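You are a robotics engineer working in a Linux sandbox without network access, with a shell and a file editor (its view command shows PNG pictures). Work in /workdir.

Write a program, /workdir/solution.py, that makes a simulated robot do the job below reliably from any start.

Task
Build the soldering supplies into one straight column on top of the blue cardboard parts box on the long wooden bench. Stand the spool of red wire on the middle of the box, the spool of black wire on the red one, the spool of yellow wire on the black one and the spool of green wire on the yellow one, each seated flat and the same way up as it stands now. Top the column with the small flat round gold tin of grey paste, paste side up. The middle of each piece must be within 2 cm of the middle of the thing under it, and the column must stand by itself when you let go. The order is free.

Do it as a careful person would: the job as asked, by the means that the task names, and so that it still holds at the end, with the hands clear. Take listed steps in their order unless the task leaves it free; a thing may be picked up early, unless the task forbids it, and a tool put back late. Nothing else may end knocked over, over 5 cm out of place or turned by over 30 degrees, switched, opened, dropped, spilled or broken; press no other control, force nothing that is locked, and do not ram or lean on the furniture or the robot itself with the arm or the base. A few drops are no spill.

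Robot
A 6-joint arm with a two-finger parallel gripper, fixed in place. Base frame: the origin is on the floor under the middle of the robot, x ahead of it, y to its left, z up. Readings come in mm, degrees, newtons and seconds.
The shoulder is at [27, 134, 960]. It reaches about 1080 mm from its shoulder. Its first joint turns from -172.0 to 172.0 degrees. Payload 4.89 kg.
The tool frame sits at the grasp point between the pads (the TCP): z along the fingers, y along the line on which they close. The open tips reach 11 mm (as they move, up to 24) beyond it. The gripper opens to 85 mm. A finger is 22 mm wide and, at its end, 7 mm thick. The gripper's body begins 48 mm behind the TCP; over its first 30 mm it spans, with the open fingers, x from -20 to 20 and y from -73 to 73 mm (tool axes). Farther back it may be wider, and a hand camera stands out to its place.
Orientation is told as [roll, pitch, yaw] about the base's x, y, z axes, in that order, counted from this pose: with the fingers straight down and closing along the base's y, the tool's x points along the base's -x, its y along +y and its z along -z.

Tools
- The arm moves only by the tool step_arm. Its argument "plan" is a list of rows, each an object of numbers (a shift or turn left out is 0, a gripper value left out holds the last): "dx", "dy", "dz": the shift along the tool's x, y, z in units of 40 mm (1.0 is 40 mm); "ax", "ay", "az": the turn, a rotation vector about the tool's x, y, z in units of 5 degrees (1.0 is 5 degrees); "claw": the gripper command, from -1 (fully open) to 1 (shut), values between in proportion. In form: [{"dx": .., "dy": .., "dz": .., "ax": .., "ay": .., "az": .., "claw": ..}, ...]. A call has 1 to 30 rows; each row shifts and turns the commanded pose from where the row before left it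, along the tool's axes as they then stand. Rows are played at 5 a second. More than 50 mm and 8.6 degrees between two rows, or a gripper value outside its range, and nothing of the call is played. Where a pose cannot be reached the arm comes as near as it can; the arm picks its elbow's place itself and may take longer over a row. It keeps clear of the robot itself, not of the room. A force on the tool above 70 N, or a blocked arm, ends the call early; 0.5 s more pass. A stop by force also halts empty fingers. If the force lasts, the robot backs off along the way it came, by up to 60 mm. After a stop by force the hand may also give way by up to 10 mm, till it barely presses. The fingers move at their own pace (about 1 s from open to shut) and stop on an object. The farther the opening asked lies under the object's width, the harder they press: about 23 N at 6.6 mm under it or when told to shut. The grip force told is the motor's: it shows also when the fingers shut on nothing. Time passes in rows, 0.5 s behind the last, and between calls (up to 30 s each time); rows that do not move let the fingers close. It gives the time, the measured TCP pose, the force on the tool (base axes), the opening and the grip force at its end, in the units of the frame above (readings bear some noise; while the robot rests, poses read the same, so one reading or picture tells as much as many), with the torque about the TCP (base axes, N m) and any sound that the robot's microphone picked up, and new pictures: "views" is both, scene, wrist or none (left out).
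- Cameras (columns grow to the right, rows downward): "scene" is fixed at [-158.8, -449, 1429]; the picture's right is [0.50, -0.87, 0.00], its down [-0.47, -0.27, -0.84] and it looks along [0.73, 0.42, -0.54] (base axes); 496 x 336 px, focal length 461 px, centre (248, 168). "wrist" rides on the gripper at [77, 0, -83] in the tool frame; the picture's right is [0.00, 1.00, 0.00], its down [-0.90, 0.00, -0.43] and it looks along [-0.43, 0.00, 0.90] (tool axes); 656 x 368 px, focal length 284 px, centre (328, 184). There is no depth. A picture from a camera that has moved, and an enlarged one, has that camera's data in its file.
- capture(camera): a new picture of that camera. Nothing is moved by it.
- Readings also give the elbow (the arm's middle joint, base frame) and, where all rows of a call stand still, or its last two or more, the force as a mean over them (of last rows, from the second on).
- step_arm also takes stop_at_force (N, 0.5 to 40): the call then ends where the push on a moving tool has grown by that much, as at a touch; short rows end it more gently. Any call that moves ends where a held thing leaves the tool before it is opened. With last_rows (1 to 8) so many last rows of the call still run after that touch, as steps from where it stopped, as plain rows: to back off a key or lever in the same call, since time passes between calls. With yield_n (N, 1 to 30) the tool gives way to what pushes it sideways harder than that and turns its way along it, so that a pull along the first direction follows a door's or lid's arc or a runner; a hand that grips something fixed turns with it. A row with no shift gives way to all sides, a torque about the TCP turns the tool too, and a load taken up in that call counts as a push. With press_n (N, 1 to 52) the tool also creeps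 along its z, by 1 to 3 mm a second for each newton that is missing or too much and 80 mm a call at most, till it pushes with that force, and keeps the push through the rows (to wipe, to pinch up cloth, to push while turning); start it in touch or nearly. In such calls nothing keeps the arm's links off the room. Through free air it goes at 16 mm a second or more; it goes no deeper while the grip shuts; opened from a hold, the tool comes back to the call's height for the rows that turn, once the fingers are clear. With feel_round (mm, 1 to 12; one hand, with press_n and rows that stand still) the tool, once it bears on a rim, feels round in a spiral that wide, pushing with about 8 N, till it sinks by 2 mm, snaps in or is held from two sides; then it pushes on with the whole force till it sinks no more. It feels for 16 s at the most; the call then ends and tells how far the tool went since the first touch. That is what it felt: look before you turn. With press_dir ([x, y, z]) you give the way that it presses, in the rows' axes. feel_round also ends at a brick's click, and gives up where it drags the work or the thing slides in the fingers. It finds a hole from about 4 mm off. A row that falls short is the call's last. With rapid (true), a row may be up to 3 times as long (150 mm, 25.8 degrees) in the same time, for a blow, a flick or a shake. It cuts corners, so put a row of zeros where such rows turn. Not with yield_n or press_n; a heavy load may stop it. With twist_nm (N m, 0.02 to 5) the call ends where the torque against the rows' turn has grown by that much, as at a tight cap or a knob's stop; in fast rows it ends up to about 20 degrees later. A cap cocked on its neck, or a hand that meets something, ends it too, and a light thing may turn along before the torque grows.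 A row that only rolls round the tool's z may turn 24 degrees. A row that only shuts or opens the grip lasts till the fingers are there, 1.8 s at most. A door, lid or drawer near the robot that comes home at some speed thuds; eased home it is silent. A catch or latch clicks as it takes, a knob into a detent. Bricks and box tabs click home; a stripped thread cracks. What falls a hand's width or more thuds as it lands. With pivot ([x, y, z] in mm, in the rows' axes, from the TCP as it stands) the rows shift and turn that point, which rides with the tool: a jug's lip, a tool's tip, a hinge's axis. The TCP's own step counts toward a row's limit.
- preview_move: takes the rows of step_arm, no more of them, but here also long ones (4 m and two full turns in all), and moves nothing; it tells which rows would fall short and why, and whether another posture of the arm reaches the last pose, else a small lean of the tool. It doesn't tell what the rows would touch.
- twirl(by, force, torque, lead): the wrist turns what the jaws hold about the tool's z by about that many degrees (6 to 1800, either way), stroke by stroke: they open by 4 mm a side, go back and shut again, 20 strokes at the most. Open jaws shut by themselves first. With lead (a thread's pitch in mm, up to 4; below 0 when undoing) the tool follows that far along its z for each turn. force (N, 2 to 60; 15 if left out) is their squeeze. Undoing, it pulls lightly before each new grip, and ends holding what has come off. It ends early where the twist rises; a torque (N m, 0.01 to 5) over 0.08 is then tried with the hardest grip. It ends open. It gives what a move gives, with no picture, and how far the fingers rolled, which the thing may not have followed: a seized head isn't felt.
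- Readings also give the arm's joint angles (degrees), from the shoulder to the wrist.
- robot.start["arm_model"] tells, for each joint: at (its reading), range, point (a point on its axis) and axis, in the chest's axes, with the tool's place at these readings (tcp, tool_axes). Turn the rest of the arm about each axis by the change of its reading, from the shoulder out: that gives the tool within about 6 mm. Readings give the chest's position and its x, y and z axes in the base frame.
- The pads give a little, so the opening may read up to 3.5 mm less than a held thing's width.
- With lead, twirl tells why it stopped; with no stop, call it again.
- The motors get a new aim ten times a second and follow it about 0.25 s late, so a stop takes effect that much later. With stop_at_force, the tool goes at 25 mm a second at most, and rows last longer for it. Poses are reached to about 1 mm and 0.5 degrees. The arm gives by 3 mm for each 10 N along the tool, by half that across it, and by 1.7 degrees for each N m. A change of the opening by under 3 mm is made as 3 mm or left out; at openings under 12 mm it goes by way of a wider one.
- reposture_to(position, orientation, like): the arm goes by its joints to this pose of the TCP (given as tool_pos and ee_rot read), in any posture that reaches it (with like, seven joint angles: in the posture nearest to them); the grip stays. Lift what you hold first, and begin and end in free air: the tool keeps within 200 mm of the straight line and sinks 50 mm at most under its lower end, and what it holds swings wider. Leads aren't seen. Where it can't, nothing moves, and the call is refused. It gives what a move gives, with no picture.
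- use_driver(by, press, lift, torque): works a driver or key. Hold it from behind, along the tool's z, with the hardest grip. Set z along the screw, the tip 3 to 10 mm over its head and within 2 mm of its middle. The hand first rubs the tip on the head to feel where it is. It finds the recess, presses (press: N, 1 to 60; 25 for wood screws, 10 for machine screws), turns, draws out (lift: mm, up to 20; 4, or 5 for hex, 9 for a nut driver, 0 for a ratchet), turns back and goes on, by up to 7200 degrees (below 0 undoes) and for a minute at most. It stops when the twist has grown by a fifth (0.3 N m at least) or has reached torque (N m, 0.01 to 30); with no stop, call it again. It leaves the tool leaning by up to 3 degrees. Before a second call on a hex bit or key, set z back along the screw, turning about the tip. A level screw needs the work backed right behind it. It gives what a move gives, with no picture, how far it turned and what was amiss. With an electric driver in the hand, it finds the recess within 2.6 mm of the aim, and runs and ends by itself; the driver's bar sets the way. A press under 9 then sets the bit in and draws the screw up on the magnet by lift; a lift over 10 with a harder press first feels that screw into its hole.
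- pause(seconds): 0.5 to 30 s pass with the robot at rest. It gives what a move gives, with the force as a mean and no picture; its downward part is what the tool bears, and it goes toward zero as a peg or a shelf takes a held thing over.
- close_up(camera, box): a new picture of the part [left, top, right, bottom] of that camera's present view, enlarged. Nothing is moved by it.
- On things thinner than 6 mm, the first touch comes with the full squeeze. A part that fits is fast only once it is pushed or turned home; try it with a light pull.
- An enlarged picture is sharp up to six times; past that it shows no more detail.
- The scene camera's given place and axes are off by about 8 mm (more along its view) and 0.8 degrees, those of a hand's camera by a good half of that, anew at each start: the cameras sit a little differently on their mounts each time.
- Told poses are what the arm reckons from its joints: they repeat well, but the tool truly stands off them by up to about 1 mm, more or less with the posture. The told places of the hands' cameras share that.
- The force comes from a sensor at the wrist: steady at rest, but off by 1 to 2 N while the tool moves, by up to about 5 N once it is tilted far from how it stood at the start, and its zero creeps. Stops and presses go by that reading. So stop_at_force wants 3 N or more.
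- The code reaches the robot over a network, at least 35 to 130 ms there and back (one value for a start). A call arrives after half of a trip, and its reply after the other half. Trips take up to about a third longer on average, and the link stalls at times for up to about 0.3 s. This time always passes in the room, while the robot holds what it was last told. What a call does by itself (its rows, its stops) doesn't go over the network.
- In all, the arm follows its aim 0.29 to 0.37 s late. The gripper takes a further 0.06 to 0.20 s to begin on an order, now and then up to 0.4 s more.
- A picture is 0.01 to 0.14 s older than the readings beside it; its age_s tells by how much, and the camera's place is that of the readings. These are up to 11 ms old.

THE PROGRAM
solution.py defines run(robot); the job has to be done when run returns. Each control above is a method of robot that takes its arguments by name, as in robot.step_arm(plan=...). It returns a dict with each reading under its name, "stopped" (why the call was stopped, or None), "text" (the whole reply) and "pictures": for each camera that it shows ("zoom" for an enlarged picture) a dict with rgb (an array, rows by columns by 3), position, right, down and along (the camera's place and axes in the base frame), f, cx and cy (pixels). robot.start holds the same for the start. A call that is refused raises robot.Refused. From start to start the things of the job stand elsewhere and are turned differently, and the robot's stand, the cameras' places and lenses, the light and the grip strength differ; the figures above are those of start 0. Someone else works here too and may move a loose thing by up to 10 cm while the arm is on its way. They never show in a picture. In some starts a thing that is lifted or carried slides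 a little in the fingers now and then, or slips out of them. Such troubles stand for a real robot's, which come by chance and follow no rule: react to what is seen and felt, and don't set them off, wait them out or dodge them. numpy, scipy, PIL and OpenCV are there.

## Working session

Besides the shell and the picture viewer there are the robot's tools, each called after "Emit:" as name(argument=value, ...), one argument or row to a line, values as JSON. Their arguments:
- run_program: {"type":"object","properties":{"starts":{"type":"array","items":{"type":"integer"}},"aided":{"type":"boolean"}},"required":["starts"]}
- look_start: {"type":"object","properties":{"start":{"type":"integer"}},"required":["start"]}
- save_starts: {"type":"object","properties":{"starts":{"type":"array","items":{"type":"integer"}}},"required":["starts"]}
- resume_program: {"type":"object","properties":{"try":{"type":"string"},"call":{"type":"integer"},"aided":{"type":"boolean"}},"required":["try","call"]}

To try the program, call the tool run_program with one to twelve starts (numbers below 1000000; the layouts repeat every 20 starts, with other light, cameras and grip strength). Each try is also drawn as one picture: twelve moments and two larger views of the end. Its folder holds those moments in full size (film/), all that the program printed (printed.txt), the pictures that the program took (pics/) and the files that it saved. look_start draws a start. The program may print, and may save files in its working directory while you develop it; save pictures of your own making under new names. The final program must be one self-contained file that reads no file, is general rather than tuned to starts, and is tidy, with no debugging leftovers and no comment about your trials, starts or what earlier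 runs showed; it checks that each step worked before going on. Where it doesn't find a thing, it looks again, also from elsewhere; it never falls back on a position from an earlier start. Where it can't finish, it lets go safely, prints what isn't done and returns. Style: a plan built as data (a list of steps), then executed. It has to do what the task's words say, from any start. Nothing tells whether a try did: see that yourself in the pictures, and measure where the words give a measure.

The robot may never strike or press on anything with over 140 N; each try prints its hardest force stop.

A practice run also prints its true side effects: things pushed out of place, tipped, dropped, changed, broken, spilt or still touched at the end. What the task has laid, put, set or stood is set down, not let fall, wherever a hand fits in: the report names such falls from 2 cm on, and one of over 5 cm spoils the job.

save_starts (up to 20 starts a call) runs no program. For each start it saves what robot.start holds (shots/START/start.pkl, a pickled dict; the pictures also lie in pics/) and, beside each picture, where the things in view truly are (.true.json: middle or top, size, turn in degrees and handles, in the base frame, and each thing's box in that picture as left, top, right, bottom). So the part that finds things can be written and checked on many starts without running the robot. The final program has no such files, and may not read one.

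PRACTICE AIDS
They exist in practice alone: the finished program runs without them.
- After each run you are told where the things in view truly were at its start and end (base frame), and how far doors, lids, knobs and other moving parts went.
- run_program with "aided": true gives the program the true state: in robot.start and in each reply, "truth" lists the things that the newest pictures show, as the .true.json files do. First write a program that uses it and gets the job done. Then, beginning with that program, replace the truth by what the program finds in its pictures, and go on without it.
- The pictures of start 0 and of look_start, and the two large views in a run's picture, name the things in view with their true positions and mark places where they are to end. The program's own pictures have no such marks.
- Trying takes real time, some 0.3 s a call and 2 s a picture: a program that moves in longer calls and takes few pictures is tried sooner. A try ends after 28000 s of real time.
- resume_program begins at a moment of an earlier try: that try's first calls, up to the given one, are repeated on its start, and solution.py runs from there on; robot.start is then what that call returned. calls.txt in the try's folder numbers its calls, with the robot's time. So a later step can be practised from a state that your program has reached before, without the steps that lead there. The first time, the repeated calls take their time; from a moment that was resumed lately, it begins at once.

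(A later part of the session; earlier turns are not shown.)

Emit:
run_program(
  starts=[112,213,314,415,516,617,718,819,900,1001,1102,1203],
)

```text
start 112: the program ran to its end; ended at 172 s after 93 calls; force stops 0; side effects: none; picture: runs/011_start112/film.png
truly, at the start (base frame, mm): red wire spool middle [581.0, 249.0, 800.0], turned -21.0 degrees; capacitors box middle [589.0, 19.0, 810.0], turned 86.0 degrees; black wire spool middle [626.0, -403.0, 800.0], turned 138.0 degrees; yellow wire spool middle [624.0, 347.0, 800.0], turned 173.0 degrees; green wire spool middle [717.0, -452.0, 800.0], turned 80.0 degrees; tin of solder paste middle [615.0, -646.0, 786.0], turned -74.0 degrees
truly, at the end (base frame, mm): red wire spool middle [589.0, 18.0, 860.0], turned -20.0 degrees; capacitors box middle [589.0, 19.0, 810.0], turned 86.0 degrees; black wire spool middle [590.0, 18.0, 900.0], turned 151.0 degrees; yellow wire spool middle [590.0, 17.0, 940.0], turned -156.0 degrees; green wire spool middle [589.0, 19.0, 980.0], turned 56.0 degrees; tin of solder paste middle [589.0, 14.0, 1006.0], turned -13.0 degrees
truly, parts that move: turntable pitch fader slides from 0 (shut) to 50 (open) mm: 25 at the start, 25 to 25 on the way, 25 at the end; tape recorder stop key slides from 0 (shut) to 2 (open) mm: -0 at the start, -0 to -0 on the way, -0 at the end; tape recorder forward key slides from 0 (shut) to 2 (open) mm: -0 at the start, -0 to -0 on the way, -0 at the end; tape recorder rewind key slides from 0 (shut) to 2 (open) mm: -0 at the start, -0 to -0 on the way, -0 at the end; tape recorder play key slides from 0 (shut) to 2 (open) mm: -0 at the start, -0 to -0 on the way, -0 at the end; tape recorder record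 key slides from 0 (shut) to 2 (open) mm: -0 at the start, -0 to -0 on the way, -0 at the end; disc tray slides from 0 (shut) to 145 (open) mm: 0 at the start, 0 to 0 on the way, 0 at the end; monitor amplifier volume knob turns from 0 (shut) to 270 (open) degrees: 0 at the start, 0 to 0 on the way, 0 at the end
The red spool stands on the box.
The black spool stands on the red spool.
The yellow spool stands on the black spool.
The green spool stands on the yellow spool.
The tin stands on the green spool.
The column is built and checked.

start 213: the program ran to its end; ended at 155 s after 93 calls; force stops 0; side effects: none; picture: runs/011_start213/film.png
truly, at the start (base frame, mm): red wire spool middle [539.0, 81.0, 800.0], turned 100.0 degrees; capacitors box middle [644.0, -68.0, 810.0], turned 109.0 degrees; black wire spool middle [704.0, -469.0, 800.0], turned 142.0 degrees; yellow wire spool middle [725.0, 152.0, 800.0], turned -128.0 degrees; green wire spool middle [632.0, -379.0, 800.0], turned 10.0 degrees; tin of solder paste middle [574.0, -502.0, 786.0], turned -161.0 degrees; blank cassette middle [830.0, -145.0, 789.0], turned -90.0 degrees; orange tape tray middle [830.0, -80.0, 788.0], turned -90.0 degrees; demo cassette middle [830.0, -15.0, 789.0], turned -90.0 degrees; rehearsal cassette middle [850.0, -300.0, 785.0], turned -82.0 degrees
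truly, at the end (base frame, mm): red wire spool middle [643.0, -68.0, 860.0], turned 94.0 degrees; capacitors box middle [644.0, -68.0, 810.0], turned 109.0 degrees; black wire spool middle [643.0, -69.0, 900.0], turned 128.0 degrees; yellow wire spool middle [645.0, -68.0, 940.0], turned -128.0 degrees; green wire spool middle [645.0, -68.0, 980.0], turned 10.0 degrees; tin of solder paste middle [645.0, -68.0, 1006.0], turned 167.0 degrees; blank cassette middle [830.0, -145.0, 789.0], turned -90.0 degrees; orange tape tray middle [830.0, -80.0, 788.0], turned -90.0 degrees; demo cassette middle [830.0, -15.0, 789.0], turned -90.0 degrees
truly, parts that move: tape recorder record key slides from 0 (shut) to 2 (open) mm: -0 at the start, -0 to -0 on the way, -0 at the end; tape recorder stop key slides from 0 (shut) to 2 (open) mm: -0 at the start, -0 to -0 on the way, -0 at the end; tape recorder forward key slides from 0 (shut) to 2 (open) mm: -0 at the start, -0 to -0 on the way, -0 at the end; tape recorder rewind key slides from 0 (shut) to 2 (open) mm: -0 at the start, -0 to -0 on the way, -0 at the end; tape recorder play key slides from 0 (shut) to 2 (open) mm: -0 at the start, -0 to -0 on the way, -0 at the end
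The red spool stands on the box.
The black spool stands on the red spool.
The yellow spool stands on the black spool.
The green spool stands on the yellow spool.
The tin stands on the green spool.
The column is built and checked.

start 314: the program ran to its end; ended at 165 s after 93 calls; force stops 0; side effects: none; picture: runs/011_start314/film.png
truly, at the start (base frame, mm): red wire spool middle [583.0, 262.0, 800.0], turned -172.0 degrees; capacitors box middle [690.0, -50.0, 810.0], turned 153.0 degrees; black wire spool middle [680.0, -250.0, 800.0], turned 16.0 degrees; yellow wire spool middle [676.0, 279.0, 800.0], turned 134.0 degrees; green wire spool middle [790.0, -396.0, 800.0], turned 113.0 degrees; tin of solder paste middle [566.0, -521.0, 786.0], turned -135.0 degrees; demo cassette middle [880.0, -15.0, 789.0], turned -90.0 degrees; orange tape tray middle [880.0, -80.0, 788.0], turned -90.0 degrees; blank cassette middle [880.0, -145.0, 789.0], turned -90.0 degrees; gold jack adapter middle [882.0, 131.0, 790.0], turned -90.0 degrees; silver jack adapter middle [882.0, 155.0, 790.0], turned -90.0 degrees; gold jack adapter middle [882.0, 179.0, 790.0], turned -90.0 degrees; silver jack adapter middle [882.0, 201.0, 790.0], turned -90.0 degrees; teal adapter tray middle [880.0, 190.0, 790.0], turned -90.0 degrees
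truly, at the end (base frame, mm): red wire spool middle [690.0, -50.0, 860.0], turned -172.0 degrees; capacitors box middle [690.0, -50.0, 810.0], turned 153.0 degrees; black wire spool middle [690.0, -50.0, 900.0], turned 17.0 degrees; yellow wire spool middle [691.0, -51.0, 940.0], turned 134.0 degrees; green wire spool middle [691.0, -51.0, 980.0], turned 113.0 degrees; tin of solder paste middle [690.0, -52.0, 1006.0], turned -101.0 degrees; blank cassette middle [880.0, -145.0, 789.0], turned -90.0 degrees; orange tape tray middle [880.0, -80.0, 788.0], turned -90.0 degrees; demo cassette middle [880.0, -15.0, 789.0], turned -90.0 degrees
The red spool stands on the box.
The black spool stands on the red spool.
The yellow spool stands on the black spool.
The green spool stands on the yellow spool.
The tin stands on the green spool.
The column is built and checked.

start 415: the program ran to its end; ended at 172 s after 93 calls; force stops 0; side effects: none; picture: runs/011_start415/film.png
truly, at the start (base frame, mm): red wire spool middle [489.0, 172.0, 800.0], turned -98.0 degrees; capacitors box middle [541.0, -35.0, 810.0], turned -108.0 degrees; black wire spool middle [470.0, -384.0, 800.0], turned 138.0 degrees; yellow wire spool middle [622.0, 274.0, 800.0], turned -162.0 degrees; green wire spool middle [603.0, -378.0, 800.0], turned 25.0 degrees; tin of solder paste middle [527.0, -702.0, 786.0], turned -56.0 degrees
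truly, at the end (base frame, mm): red wire spool middle [542.0, -35.0, 860.0], turned -98.0 degrees; capacitors box middle [541.0, -35.0, 810.0], turned -108.0 degrees; black wire spool middle [543.0, -36.0, 900.0], turned 148.0 degrees; yellow wire spool middle [544.0, -36.0, 940.0], turned -146.0 degrees; green wire spool middle [545.0, -36.0, 980.0], turned 40.0 degrees; tin of solder paste middle [544.0, -36.0, 1006.0], turned -15.0 degrees
truly, parts that move: monitor amplifier power switch slides from 0 (shut) to 12 (open) mm: 0 at the start, 0 to 0 on the way, 0 at the end; tape recorder record key slides from 0 (shut) to 2 (open) mm: -0 at the start, -0 to -0 on the way, -0 at the end; tape fader slides from 0 (shut) to 60 (open) mm: 0 at the start, 0 to 0 on the way, 0 at the end; tape recorder stop key slides from 0 (shut) to 2 (open) mm: -0 at the start, -0 to -0 on the way, -0 at the end; tape recorder forward key slides from 0 (shut) to 2 (open) mm: -0 at the start, -0 to -0 on the way, -0 at the end; tape recorder rewind key slides from 0 (shut) to 2 (open) mm: -0 at the start, -0 to -0 on the way, -0 at the end; tape recorder play key slides from 0 (shut) to 2 (open) mm: -0 at the start, -0 to -0 on the way, -0 at the end; disc tray slides from 0 (shut) to 145 (open) mm: 0 at the start, 0 to 0 on the way, 0 at the end
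The red spool stands on the box.
The black spool stands on the red spool.
The yellow spool stands on the black spool.
The green spool stands on the yellow spool.
The tin stands on the green spool.
The column is built and checked.

start 516: the program ran to its end; ended at 160 s after 93 calls; force stops 0; side effects: none; picture: runs/011_start516/film.png
truly, at the start (base frame, mm): red wire spool middle [585.0, 65.0, 800.0], turned 58.0 degrees; capacitors box middle [605.0, -218.0, 810.0], turned -150.0 degrees; black wire spool middle [523.0, -383.0, 800.0], turned -152.0 degrees; yellow wire spool middle [556.0, 401.0, 800.0], turned 34.0 degrees; green wire spool middle [716.0, -641.0, 800.0], turned -4.0 degrees; tin of solder paste middle [693.0, -373.0, 786.0], turned -92.0 degrees; silver jack adapter middle [832.0, 105.0, 790.0], turned -90.0 degrees; gold jack adapter middle [832.0, 129.0, 790.0], turned -90.0 degrees; gold jack adapter middle [832.0, 81.0, 790.0], turned -90.0 degrees; silver jack adapter middle [832.0, 151.0, 790.0], turned -90.0 degrees; gold jack adapter middle [832.0, 177.0, 790.0], turned -90.0 degrees; silver jack adapter middle [832.0, 201.0, 790.0], turned -90.0 degrees; teal adapter tray middle [830.0, 140.0, 790.0], turned -90.0 degrees
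truly, at the end (base frame, mm): red wire spool middle [605.0, -219.0, 860.0], turned 58.0 degrees; capacitors box middle [605.0, -218.0, 810.0], turned -150.0 degrees; black wire spool middle [606.0, -219.0, 900.0], turned -152.0 degrees; yellow wire spool middle [607.0, -219.0, 940.0], turned 34.0 degrees; green wire spool middle [603.0, -219.0, 980.0], turned -4.0 degrees; tin of solder paste middle [605.0, -219.0, 1006.0], turned -168.0 degrees
truly, parts that move: tape recorder record key slides from 0 (shut) to 2 (open) mm: -0 at the start, -0 to -0 on the way, -0 at the end; tape recorder play key slides from 0 (shut) to 2 (open) mm: -0 at the start, -0 to -0 on the way, -0 at the end; tape recorder rewind key slides from 0 (shut) to 2 (open) mm: -0 at the start, -0 to -0 on the way, -0 at the end; tape recorder forward key slides from 0 (shut) to 2 (open) mm: -0 at the start, -0 to -0 on the way, -0 at the end; tape recorder stop key slides from 0 (shut) to 2 (open) mm: -0 at the start, -0 to -0 on the way, -0 at the end; disc recorder play key slides from 0 (shut) to 2 (open) mm: -0 at the start, -0 to -0 on the way, -0 at the end; disc recorder write key slides from 0 (shut) to 2 (open) mm: -0 at the start, -0 to -0 on the way, -0 at the end; disc tray slides from 0 (shut) to 145 (open) mm: 0 at the start, 0 to 0 on the way, 0 at the end
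The red spool stands on the box.
The black spool stands on the red spool.
The yellow spool stands on the black spool.
The green spool stands on the yellow spool.
The tin stands on the green spool.
The column is built and checked.

start 617: the program ran to its end; ended at 164 s after 93 calls; force stops 0; side effects: none; picture: runs/011_start617/film.png
truly, at the start (base frame, mm): red wire spool middle [614.0, 86.0, 800.0], turned 76.0 degrees; capacitors box middle [590.0, -187.0, 810.0], turned -170.0 degrees; black wire spool middle [637.0, -430.0, 800.0], turned -104.0 degrees; yellow wire spool middle [577.0, 508.0, 800.0], turned 170.0 degrees; green wire spool middle [547.0, -531.0, 800.0], turned -140.0 degrees; tin of solder paste middle [535.0, -667.0, 786.0], turned 53.0 degrees
truly, at the end (base frame, mm): red wire spool middle [590.0, -187.0, 860.0], turned 61.0 degrees; capacitors box middle [590.0, -187.0, 810.0], turned -170.0 degrees; black wire spool middle [590.0, -188.0, 900.0], turned -119.0 degrees; yellow wire spool middle [591.0, -188.0, 940.0], turned 149.0 degrees; green wire spool middle [591.0, -188.0, 980.0], turned -162.0 degrees; tin of solder paste middle [592.0, -188.0, 1006.0], turned -7.0 degrees; rehearsal cassette middle [800.0, -250.0, 785.0], turned -82.0 degrees
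truly, parts that move: monitor amplifier power switch slides from 0 (shut) to 12 (open) mm: 0 at the start, 0 to 0 on the way, 0 at the end; tape recorder record key slides from 0 (shut) to 2 (open) mm: -0 at the start, -0 to -0 on the way, -0 at the end; turntable pitch fader slides from 0 (shut) to 50 (open) mm: 25 at the start, 25 to 25 on the way, 25 at the end; tape recorder rewind key slides from 0 (shut) to 2 (open) mm: -0 at the start, -0 to -0 on the way, -0 at the end; tape recorder play key slides from 0 (shut) to 2 (open) mm: -0 at the start, -0 to -0 on the way, -0 at the end; tape recorder forward key slides from 0 (shut) to 2 (open) mm: -0 at the start, -0 to -0 on the way, -0 at the end; tape recorder stop key slides from 0 (shut) to 2 (open) mm: -0 at the start, -0 to -0 on the way, -0 at the end
The red spool stands on the box.
The black spool stands on the red spool.
The yellow spool stands on the black spool.
The green spool stands on the yellow spool.
The tin stands on the green spool.
The column is built and checked.

start 718: the program ran to its end; ended at 161 s after 93 calls; force stops 0; side effects: none; picture: runs/011_start718/film.png
truly, at the start (base frame, mm): red wire spool middle [739.0, 210.0, 800.0], turned -75.0 degrees; capacitors box middle [703.0, -46.0, 810.0], turned 154.0 degrees; black wire spool middle [590.0, -265.0, 800.0], turned 72.0 degrees; yellow wire spool middle [576.0, 358.0, 800.0], turned 20.0 degrees; green wire spool middle [776.0, -546.0, 800.0], turned 27.0 degrees; tin of solder paste middle [570.0, -389.0, 786.0], turned 80.0 degrees
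truly, at the end (base frame, mm): red wire spool middle [704.0, -47.0, 860.0], turned -76.0 degrees; capacitors box middle [703.0, -46.0, 810.0], turned 154.0 degrees; black wire spool middle [704.0, -49.0, 900.0], turned 72.0 degrees; yellow wire spool middle [704.0, -49.0, 940.0], turned 20.0 degrees; green wire spool middle [702.0, -50.0, 980.0], turned 28.0 degrees; tin of solder paste middle [704.0, -50.0, 1006.0], turned 119.0 degrees; blank cassette middle [880.0, -95.0, 789.0], turned -90.0 degrees; orange tape tray middle [880.0, -30.0, 788.0], turned -90.0 degrees; demo cassette middle [880.0, 35.0, 789.0], turned -90.0 degrees; rehearsal cassette middle [900.0, -250.0, 785.0], turned -82.0 degrees
truly, parts that move: turntable pitch fader slides from 0 (shut) to 50 (open) mm: 25 at the start, 25 to 25 on the way, 25 at the end; tape recorder record key slides from 0 (shut) to 2 (open) mm: -0 at the start, -0 to -0 on the way, -0 at the end; tape recorder play key slides from 0 (shut) to 2 (open) mm: -0 at the start, -0 to -0 on the way, -0 at the end; tape recorder rewind key slides from 0 (shut) to 2 (open) mm: -0 at the start, -0 to -0 on the way, -0 at the end; tape recorder forward key slides from 0 (shut) to 2 (open) mm: -0 at the start, -0 to -0 on the way, -0 at the end; tape recorder stop key slides from 0 (shut) to 2 (open) mm: -0 at the start, -0 to -0 on the way, -0 at the end; disc recorder play key slides from 0 (shut) to 2 (open) mm: -0 at the start, -0 to -0 on the way, -0 at the end; disc tray slides from 0 (shut) to 145 (open) mm: 0 at the start, 0 to 0 on the way, 0 at the end
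The red spool stands on the box.
The black spool stands on the red spool.
The yellow spool stands on the black spool.
The green spool stands on the yellow spool.
The tin stands on the green spool.
The column is built and checked.

start 819: the program ran to its end; ended at 159 s after 93 calls; force stops 0; side effects: none; picture: runs/011_start819/film.png
truly, at the start (base frame, mm): red wire spool middle [665.0, 82.0, 800.0], turned 15.0 degrees; capacitors box middle [553.0, -127.0, 810.0], turned 170.0 degrees; black wire spool middle [659.0, -476.0, 800.0], turned -57.0 degrees; yellow wire spool middle [649.0, 278.0, 800.0], turned -78.0 degrees; green wire spool middle [600.0, -286.0, 800.0], turned 131.0 degrees; tin of solder paste middle [467.0, -378.0, 786.0], turned 117.0 degrees; demo cassette middle [780.0, -15.0, 789.0], turned -90.0 degrees; orange tape tray middle [780.0, -80.0, 788.0], turned -90.0 degrees; gold jack adapter middle [782.0, 131.0, 790.0], turned -90.0 degrees; blank cassette middle [780.0, -145.0, 789.0], turned -90.0 degrees; silver jack adapter middle [782.0, 155.0, 790.0], turned -90.0 degrees; gold jack adapter middle [782.0, 179.0, 790.0], turned -90.0 degrees; silver jack adapter middle [782.0, 201.0, 790.0], turned -90.0 degrees; teal adapter tray middle [780.0, 190.0, 790.0], turned -90.0 degrees; gold jack adapter middle [782.0, 227.0, 790.0], turned -90.0 degrees; silver jack adapter middle [782.0, 251.0, 790.0], turned -90.0 degrees
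truly, at the end (base frame, mm): red wire spool middle [553.0, -127.0, 860.0], turned 33.0 degrees; capacitors box middle [553.0, -127.0, 810.0], turned 171.0 degrees; black wire spool middle [554.0, -127.0, 900.0], turned -59.0 degrees; yellow wire spool middle [555.0, -128.0, 940.0], turned -64.0 degrees; green wire spool middle [555.0, -128.0, 980.0], turned 131.0 degrees; tin of solder paste middle [553.0, -130.0, 1006.0], turned -180.0 degrees
truly, parts that move: rack mains switch slides from 0 (shut) to 12 (open) mm: 0 at the start, 0 to 0 on the way, 0 at the end; monitor amplifier power switch slides from 0 (shut) to 12 (open) mm: 0 at the start, 0 to 0 on the way, 0 at the end; tape recorder record key slides from 0 (shut) to 2 (open) mm: -0 at the start, -0 to -0 on the way, -0 at the end; disc tray slides from 0 (shut) to 145 (open) mm: 0 at the start, 0 to 0 on the way, 0 at the end; tape recorder stop key slides from 0 (shut) to 2 (open) mm: -0 at the start, -0 to -0 on the way, -0 at the end; tape recorder forward key slides from 0 (shut) to 2 (open) mm: -0 at the start, -0 to -0 on the way, -0 at the end; tape recorder rewind key slides from 0 (shut) to 2 (open) mm: -0 at the start, -0 to -0 on the way, -0 at the end; tape recorder play key slides from 0 (shut) to 2 (open) mm: -0 at the start, -0 to -0 on the way, -0 at the end
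The red spool stands on the box.
The black spool stands on the red spool.
The yellow spool stands on the black spool.
The green spool stands on the yellow spool.
The tin stands on the green spool.
The column is built and checked.

start 900: the program ran to its end; ended at 213 s after 121 calls; force stops 0; side effects: none; picture: runs/011_start900/film.png
truly, at the start (base frame, mm): red wire spool middle [523.0, 63.0, 800.0], turned 126.0 degrees; capacitors box middle [581.0, -128.0, 810.0], turned -102.0 degrees; black wire spool middle [507.0, -289.0, 800.0], turned 115.0 degrees; yellow wire spool middle [655.0, 298.0, 800.0], turned -68.0 degrees; green wire spool middle [563.0, -395.0, 800.0], turned 17.0 degrees; tin of solder paste middle [659.0, -366.0, 786.0], turned -47.0 degrees; gold jack adapter middle [782.0, 227.0, 790.0], turned -90.0 degrees; silver jack adapter middle [782.0, 201.0, 790.0], turned -90.0 degrees; silver jack adapter middle [782.0, 251.0, 790.0], turned -90.0 degrees; gold jack adapter middle [782.0, 179.0, 790.0], turned -90.0 degrees; silver jack adapter middle [782.0, 155.0, 790.0], turned -90.0 degrees; gold jack adapter middle [782.0, 131.0, 790.0], turned -90.0 degrees; teal adapter tray middle [780.0, 190.0, 790.0], turned -90.0 degrees
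truly, at the end (base frame, mm): red wire spool middle [583.0, -126.0, 860.0], turned 144.0 degrees; capacitors box middle [581.0, -128.0, 810.0], turned -102.0 degrees; black wire spool middle [583.0, -127.0, 900.0], turned 134.0 degrees; yellow wire spool middle [584.0, -126.0, 940.0], turned -60.0 degrees; green wire spool middle [583.0, -126.0, 980.0], turned 39.0 degrees; tin of solder paste middle [582.0, -127.0, 1006.0], turned 1.0 degrees; blank cassette middle [780.0, -145.0, 789.0], turned -90.0 degrees
truly, parts that move: rack mains switch slides from 0 (shut) to 12 (open) mm: 0 at the start, 0 to 0 on the way, 0 at the end; monitor amplifier power switch slides from 0 (shut) to 12 (open) mm: 0 at the start, 0 to 0 on the way, 0 at the end; turntable pitch fader slides from 0 (shut) to 50 (open) mm: 25 at the start, 25 to 25 on the way, 25 at the end; tape recorder record key slides from 0 (shut) to 2 (open) mm: -0 at the start, -0 to -0 on the way, -0 at the end; tape recorder play key slides from 0 (shut) to 2 (open) mm: -0 at the start, -0 to -0 on the way, -0 at the end; tape recorder stop key slides from 0 (shut) to 2 (open) mm: -0 at the start, -0 to -0 on the way, -0 at the end; tape recorder forward key slides from 0 (shut) to 2 (open) mm: -0 at the start, -0 to -0 on the way, -0 at the end; tape recorder rewind key slides from 0 (shut) to 2 (open) mm: -0 at the start, -0 to -0 on the way, -0 at the end
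The red spool stands on the box.
The black spool stands on the red spool.
Setback: a move was stopped in row 6: the held thing left the tool.
The yellow spool stands on the black spool.
Setback: a move was stopped in row 7: the held thing left the tool.
The green spool stands on the yellow spool.
The tin stands on the green spool.
The column is built and checked.

start 1001: the program ran to its end; ended at 170 s after 93 calls; force stops 0; side effects: none; picture: runs/011_start1001/film.png
truly, at the start (base frame, mm): red wire spool middle [663.0, 185.0, 800.0], turned 0.0 degrees; capacitors box middle [685.0, 13.0, 810.0], turned 89.0 degrees; black wire spool middle [654.0, -432.0, 800.0], turned -31.0 degrees; yellow wire spool middle [552.0, 309.0, 800.0], turned 41.0 degrees; green wire spool middle [516.0, -287.0, 800.0], turned -79.0 degrees; tin of solder paste middle [552.0, -438.0, 786.0], turned -95.0 degrees; gold jack adapter middle [832.0, 181.0, 790.0], turned -90.0 degrees; silver jack adapter middle [832.0, 205.0, 790.0], turned -90.0 degrees; gold jack adapter middle [832.0, 229.0, 790.0], turned -90.0 degrees; silver jack adapter middle [832.0, 251.0, 790.0], turned -90.0 degrees; teal adapter tray middle [830.0, 240.0, 790.0], turned -90.0 degrees; gold jack adapter middle [832.0, 277.0, 790.0], turned -90.0 degrees; demo cassette middle [830.0, 35.0, 789.0], turned -90.0 degrees; silver jack adapter middle [832.0, 301.0, 790.0], turned -90.0 degrees; orange tape tray middle [830.0, -30.0, 788.0], turned -90.0 degrees
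truly, at the end (base frame, mm): red wire spool middle [686.0, 12.0, 860.0], turned -21.0 degrees; capacitors box middle [685.0, 13.0, 810.0], turned 89.0 degrees; black wire spool middle [686.0, 12.0, 900.0], turned -19.0 degrees; yellow wire spool middle [687.0, 12.0, 940.0], turned 74.0 degrees; green wire spool middle [686.0, 11.0, 980.0], turned -62.0 degrees; tin of solder paste middle [686.0, 12.0, 1006.0], turned -35.0 degrees; blank cassette middle [830.0, -95.0, 789.0], turned -90.0 degrees; orange tape tray middle [830.0, -30.0, 788.0], turned -90.0 degrees; demo cassette middle [830.0, 35.0, 789.0], turned -90.0 degrees; rehearsal cassette middle [850.0, -250.0, 785.0], turned -82.0 degrees
truly, parts that move: tape fader slides from 0 (shut) to 60 (open) mm: 0 at the start, 0 to 0 on the way, 0 at the end; phono fader slides from 0 (shut) to 60 (open) mm: 0 at the start, 0 to 0 on the way, 0 at the end; tape recorder forward key slides from 0 (shut) to 2 (open) mm: -0 at the start, -0 to -0 on the way, -0 at the end; tape recorder stop key slides from 0 (shut) to 2 (open) mm: -0 at the start, -0 to -0 on the way, -0 at the end; tape recorder record key slides from 0 (shut) to 2 (open) mm: -0 at the start, -0 to -0 on the way, -0 at the end; tape recorder play key slides from 0 (shut) to 2 (open) mm: -0 at the start, -0 to -0 on the way, -0 at the end; tape recorder rewind key slides from 0 (shut) to 2 (open) mm: -0 at the start, -0 to -0 on the way, -0 at the end; master fader slides from 0 (shut) to 60 (open) mm: 0 at the start, 0 to 0 on the way, 0 at the end
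The red spool stands on the box.
The black spool stands on the red spool.
The yellow spool stands on the black spool.
The green spool stands on the yellow spool.
The tin stands on the green spool.
The column is built and checked.

start 1102: the program ran to its end; ended at 160 s after 93 calls; force stops 0; side effects: none; picture: runs/011_start1102/film.png
truly, at the start (base frame, mm): red wire spool middle [543.0, 93.0, 800.0], turned 49.0 degrees; capacitors box middle [661.0, -198.0, 810.0], turned 61.0 degrees; black wire spool middle [528.0, -383.0, 800.0], turned 76.0 degrees; yellow wire spool middle [524.0, 419.0, 800.0], turned 114.0 degrees; green wire spool middle [656.0, -497.0, 800.0], turned 40.0 degrees; tin of solder paste middle [515.0, -228.0, 786.0], turned 160.0 degrees; gold jack adapter middle [832.0, 181.0, 790.0], turned -90.0 degrees; silver jack adapter middle [832.0, 205.0, 790.0], turned -90.0 degrees; demo cassette middle [830.0, 35.0, 789.0], turned -90.0 degrees; gold jack adapter middle [832.0, 229.0, 790.0], turned -90.0 degrees
truly, at the end (base frame, mm): red wire spool middle [662.0, -198.0, 860.0], turned 49.0 degrees; capacitors box middle [661.0, -198.0, 810.0], turned 61.0 degrees; black wire spool middle [660.0, -199.0, 900.0], turned 76.0 degrees; yellow wire spool middle [663.0, -199.0, 940.0], turned 118.0 degrees; green wire spool middle [660.0, -199.0, 980.0], turned 40.0 degrees; tin of solder paste middle [659.0, -198.0, 1006.0], turned 161.0 degrees; rehearsal cassette middle [850.0, -250.0, 785.0], turned -82.0 degrees; blank cassette middle [830.0, -95.0, 789.0], turned -90.0 degrees
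truly, parts that move: tape recorder record key slides from 0 (shut) to 2 (open) mm: -0 at the start, -0 to -0 on the way, -0 at the end; tape recorder play key slides from 0 (shut) to 2 (open) mm: -0 at the start, -0 to -0 on the way, -0 at the end; master fader slides from 0 (shut) to 60 (open) mm: 0 at the start, 0 to 0 on the way, 0 at the end; tape recorder rewind key slides from 0 (shut) to 2 (open) mm: -0 at the start, -0 to -0 on the way, -0 at the end; tape recorder forward key slides from 0 (shut) to 2 (open) mm: -0 at the start, -0 to -0 on the way, -0 at the end; tape recorder stop key slides from 0 (shut) to 2 (open) mm: -0 at the start, -0 to -0 on the way, -0 at the end; disc tray slides from 0 (shut) to 145 (open) mm: 0 at the start, 0 to 0 on the way, 0 at the end; monitor amplifier volume knob turns from 0 (shut) to 270 (open) degrees: 0 at the start, 0 to 0 on the way, 0 at the end
The red spool stands on the box.
The black spool stands on the red spool.
The yellow spool stands on the black spool.
The green spool stands on the yellow spool.
The tin stands on the green spool.
The column is built and checked.

start 1203: the program ran to its end; ended at 204 s after 115 calls; force stops 0; side effects: none; picture: runs/011_start1203/film.png
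truly, at the start (base frame, mm): red wire spool middle [733.0, 253.0, 800.0], turned 3.0 degrees; capacitors box middle [682.0, -24.0, 810.0], turned -174.0 degrees; black wire spool middle [700.0, -404.0, 800.0], turned 104.0 degrees; yellow wire spool middle [528.0, 362.0, 800.0], turned -128.0 degrees; green wire spool middle [710.0, -161.0, 800.0], turned -179.0 degrees; tin of solder paste middle [682.0, -504.0, 786.0], turned 147.0 degrees; blank cassette middle [830.0, -145.0, 789.0], turned -90.0 degrees; orange tape tray middle [830.0, -80.0, 788.0], turned -90.0 degrees; demo cassette middle [830.0, -15.0, 789.0], turned -90.0 degrees
truly, at the end (base frame, mm): red wire spool middle [681.0, -25.0, 860.0], turned -10.0 degrees; capacitors box middle [682.0, -24.0, 810.0], turned -174.0 degrees; black wire spool middle [681.0, -26.0, 900.0], turned 96.0 degrees; yellow wire spool middle [680.0, -24.0, 940.0], turned -143.0 degrees; green wire spool middle [682.0, -23.0, 980.0], turned 177.0 degrees; tin of solder paste middle [682.0, -24.0, 1006.0], turned -141.0 degrees; blank cassette middle [830.0, -145.0, 789.0], turned -90.0 degrees; orange tape tray middle [830.0, -80.0, 788.0], turned -90.0 degrees; demo cassette middle [830.0, -15.0, 789.0], turned -90.0 degrees; rehearsal cassette middle [850.0, -300.0, 785.0], turned -82.0 degrees
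truly, parts that move: turntable pitch fader slides from 0 (shut) to 50 (open) mm: 25 at the start, 25 to 25 on the way, 25 at the end; tape recorder stop key slides from 0 (shut) to 2 (open) mm: -0 at the start, -0 to -0 on the way, -0 at the end; tape recorder forward key slides from 0 (shut) to 2 (open) mm: -0 at the start, -0 to -0 on the way, -0 at the end; disc tray slides from 0 (shut) to 145 (open) mm: 0 at the start, 0 to 0 on the way, 0 at the end; tape recorder rewind key slides from 0 (shut) to 2 (open) mm: -0 at the start, -0 to -0 on the way, -0 at the end; tape recorder play key slides from 0 (shut) to 2 (open) mm: -0 at the start, -0 to -0 on the way, -0 at the end; tape recorder record key slides from 0 (shut) to 2 (open) mm: -0 at the start, -0 to -0 on the way, -0 at the end; master fader slides from 0 (shut) to 60 (open) mm: 0 at the start, 0 to 0 on the way, 0 at the end
The red spool stands on the box.
Setback: a move was stopped in row 9: the held thing left the tool.
The black spool stands on the red spool.
The yellow spool stands on the black spool.
The green spool stands on the yellow spool.
Setback: a move was stopped in row 5: the held thing left the tool.
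The tin stands on the green spool.
The column is built and checked.
```

```bash
cd /workdir && md5sum solution.py dev/main.py && wc -l solution.py && ls runs | tail -20
```

```text
d7fc86da347cee9a213f1e52183b5fc5  solution.py
d7fc86da347cee9a213f1e52183b5fc5  dev/main.py
1088 solution.py
009_start47
009_start48
009_start49
009_start50
009_start51
010_start24
010_start41
010_start50
011_start1001
011_start1102
011_start112
011_start1203
011_start213
011_start314
011_start415
011_start516
011_start617
011_start718
011_start819
011_start900
```

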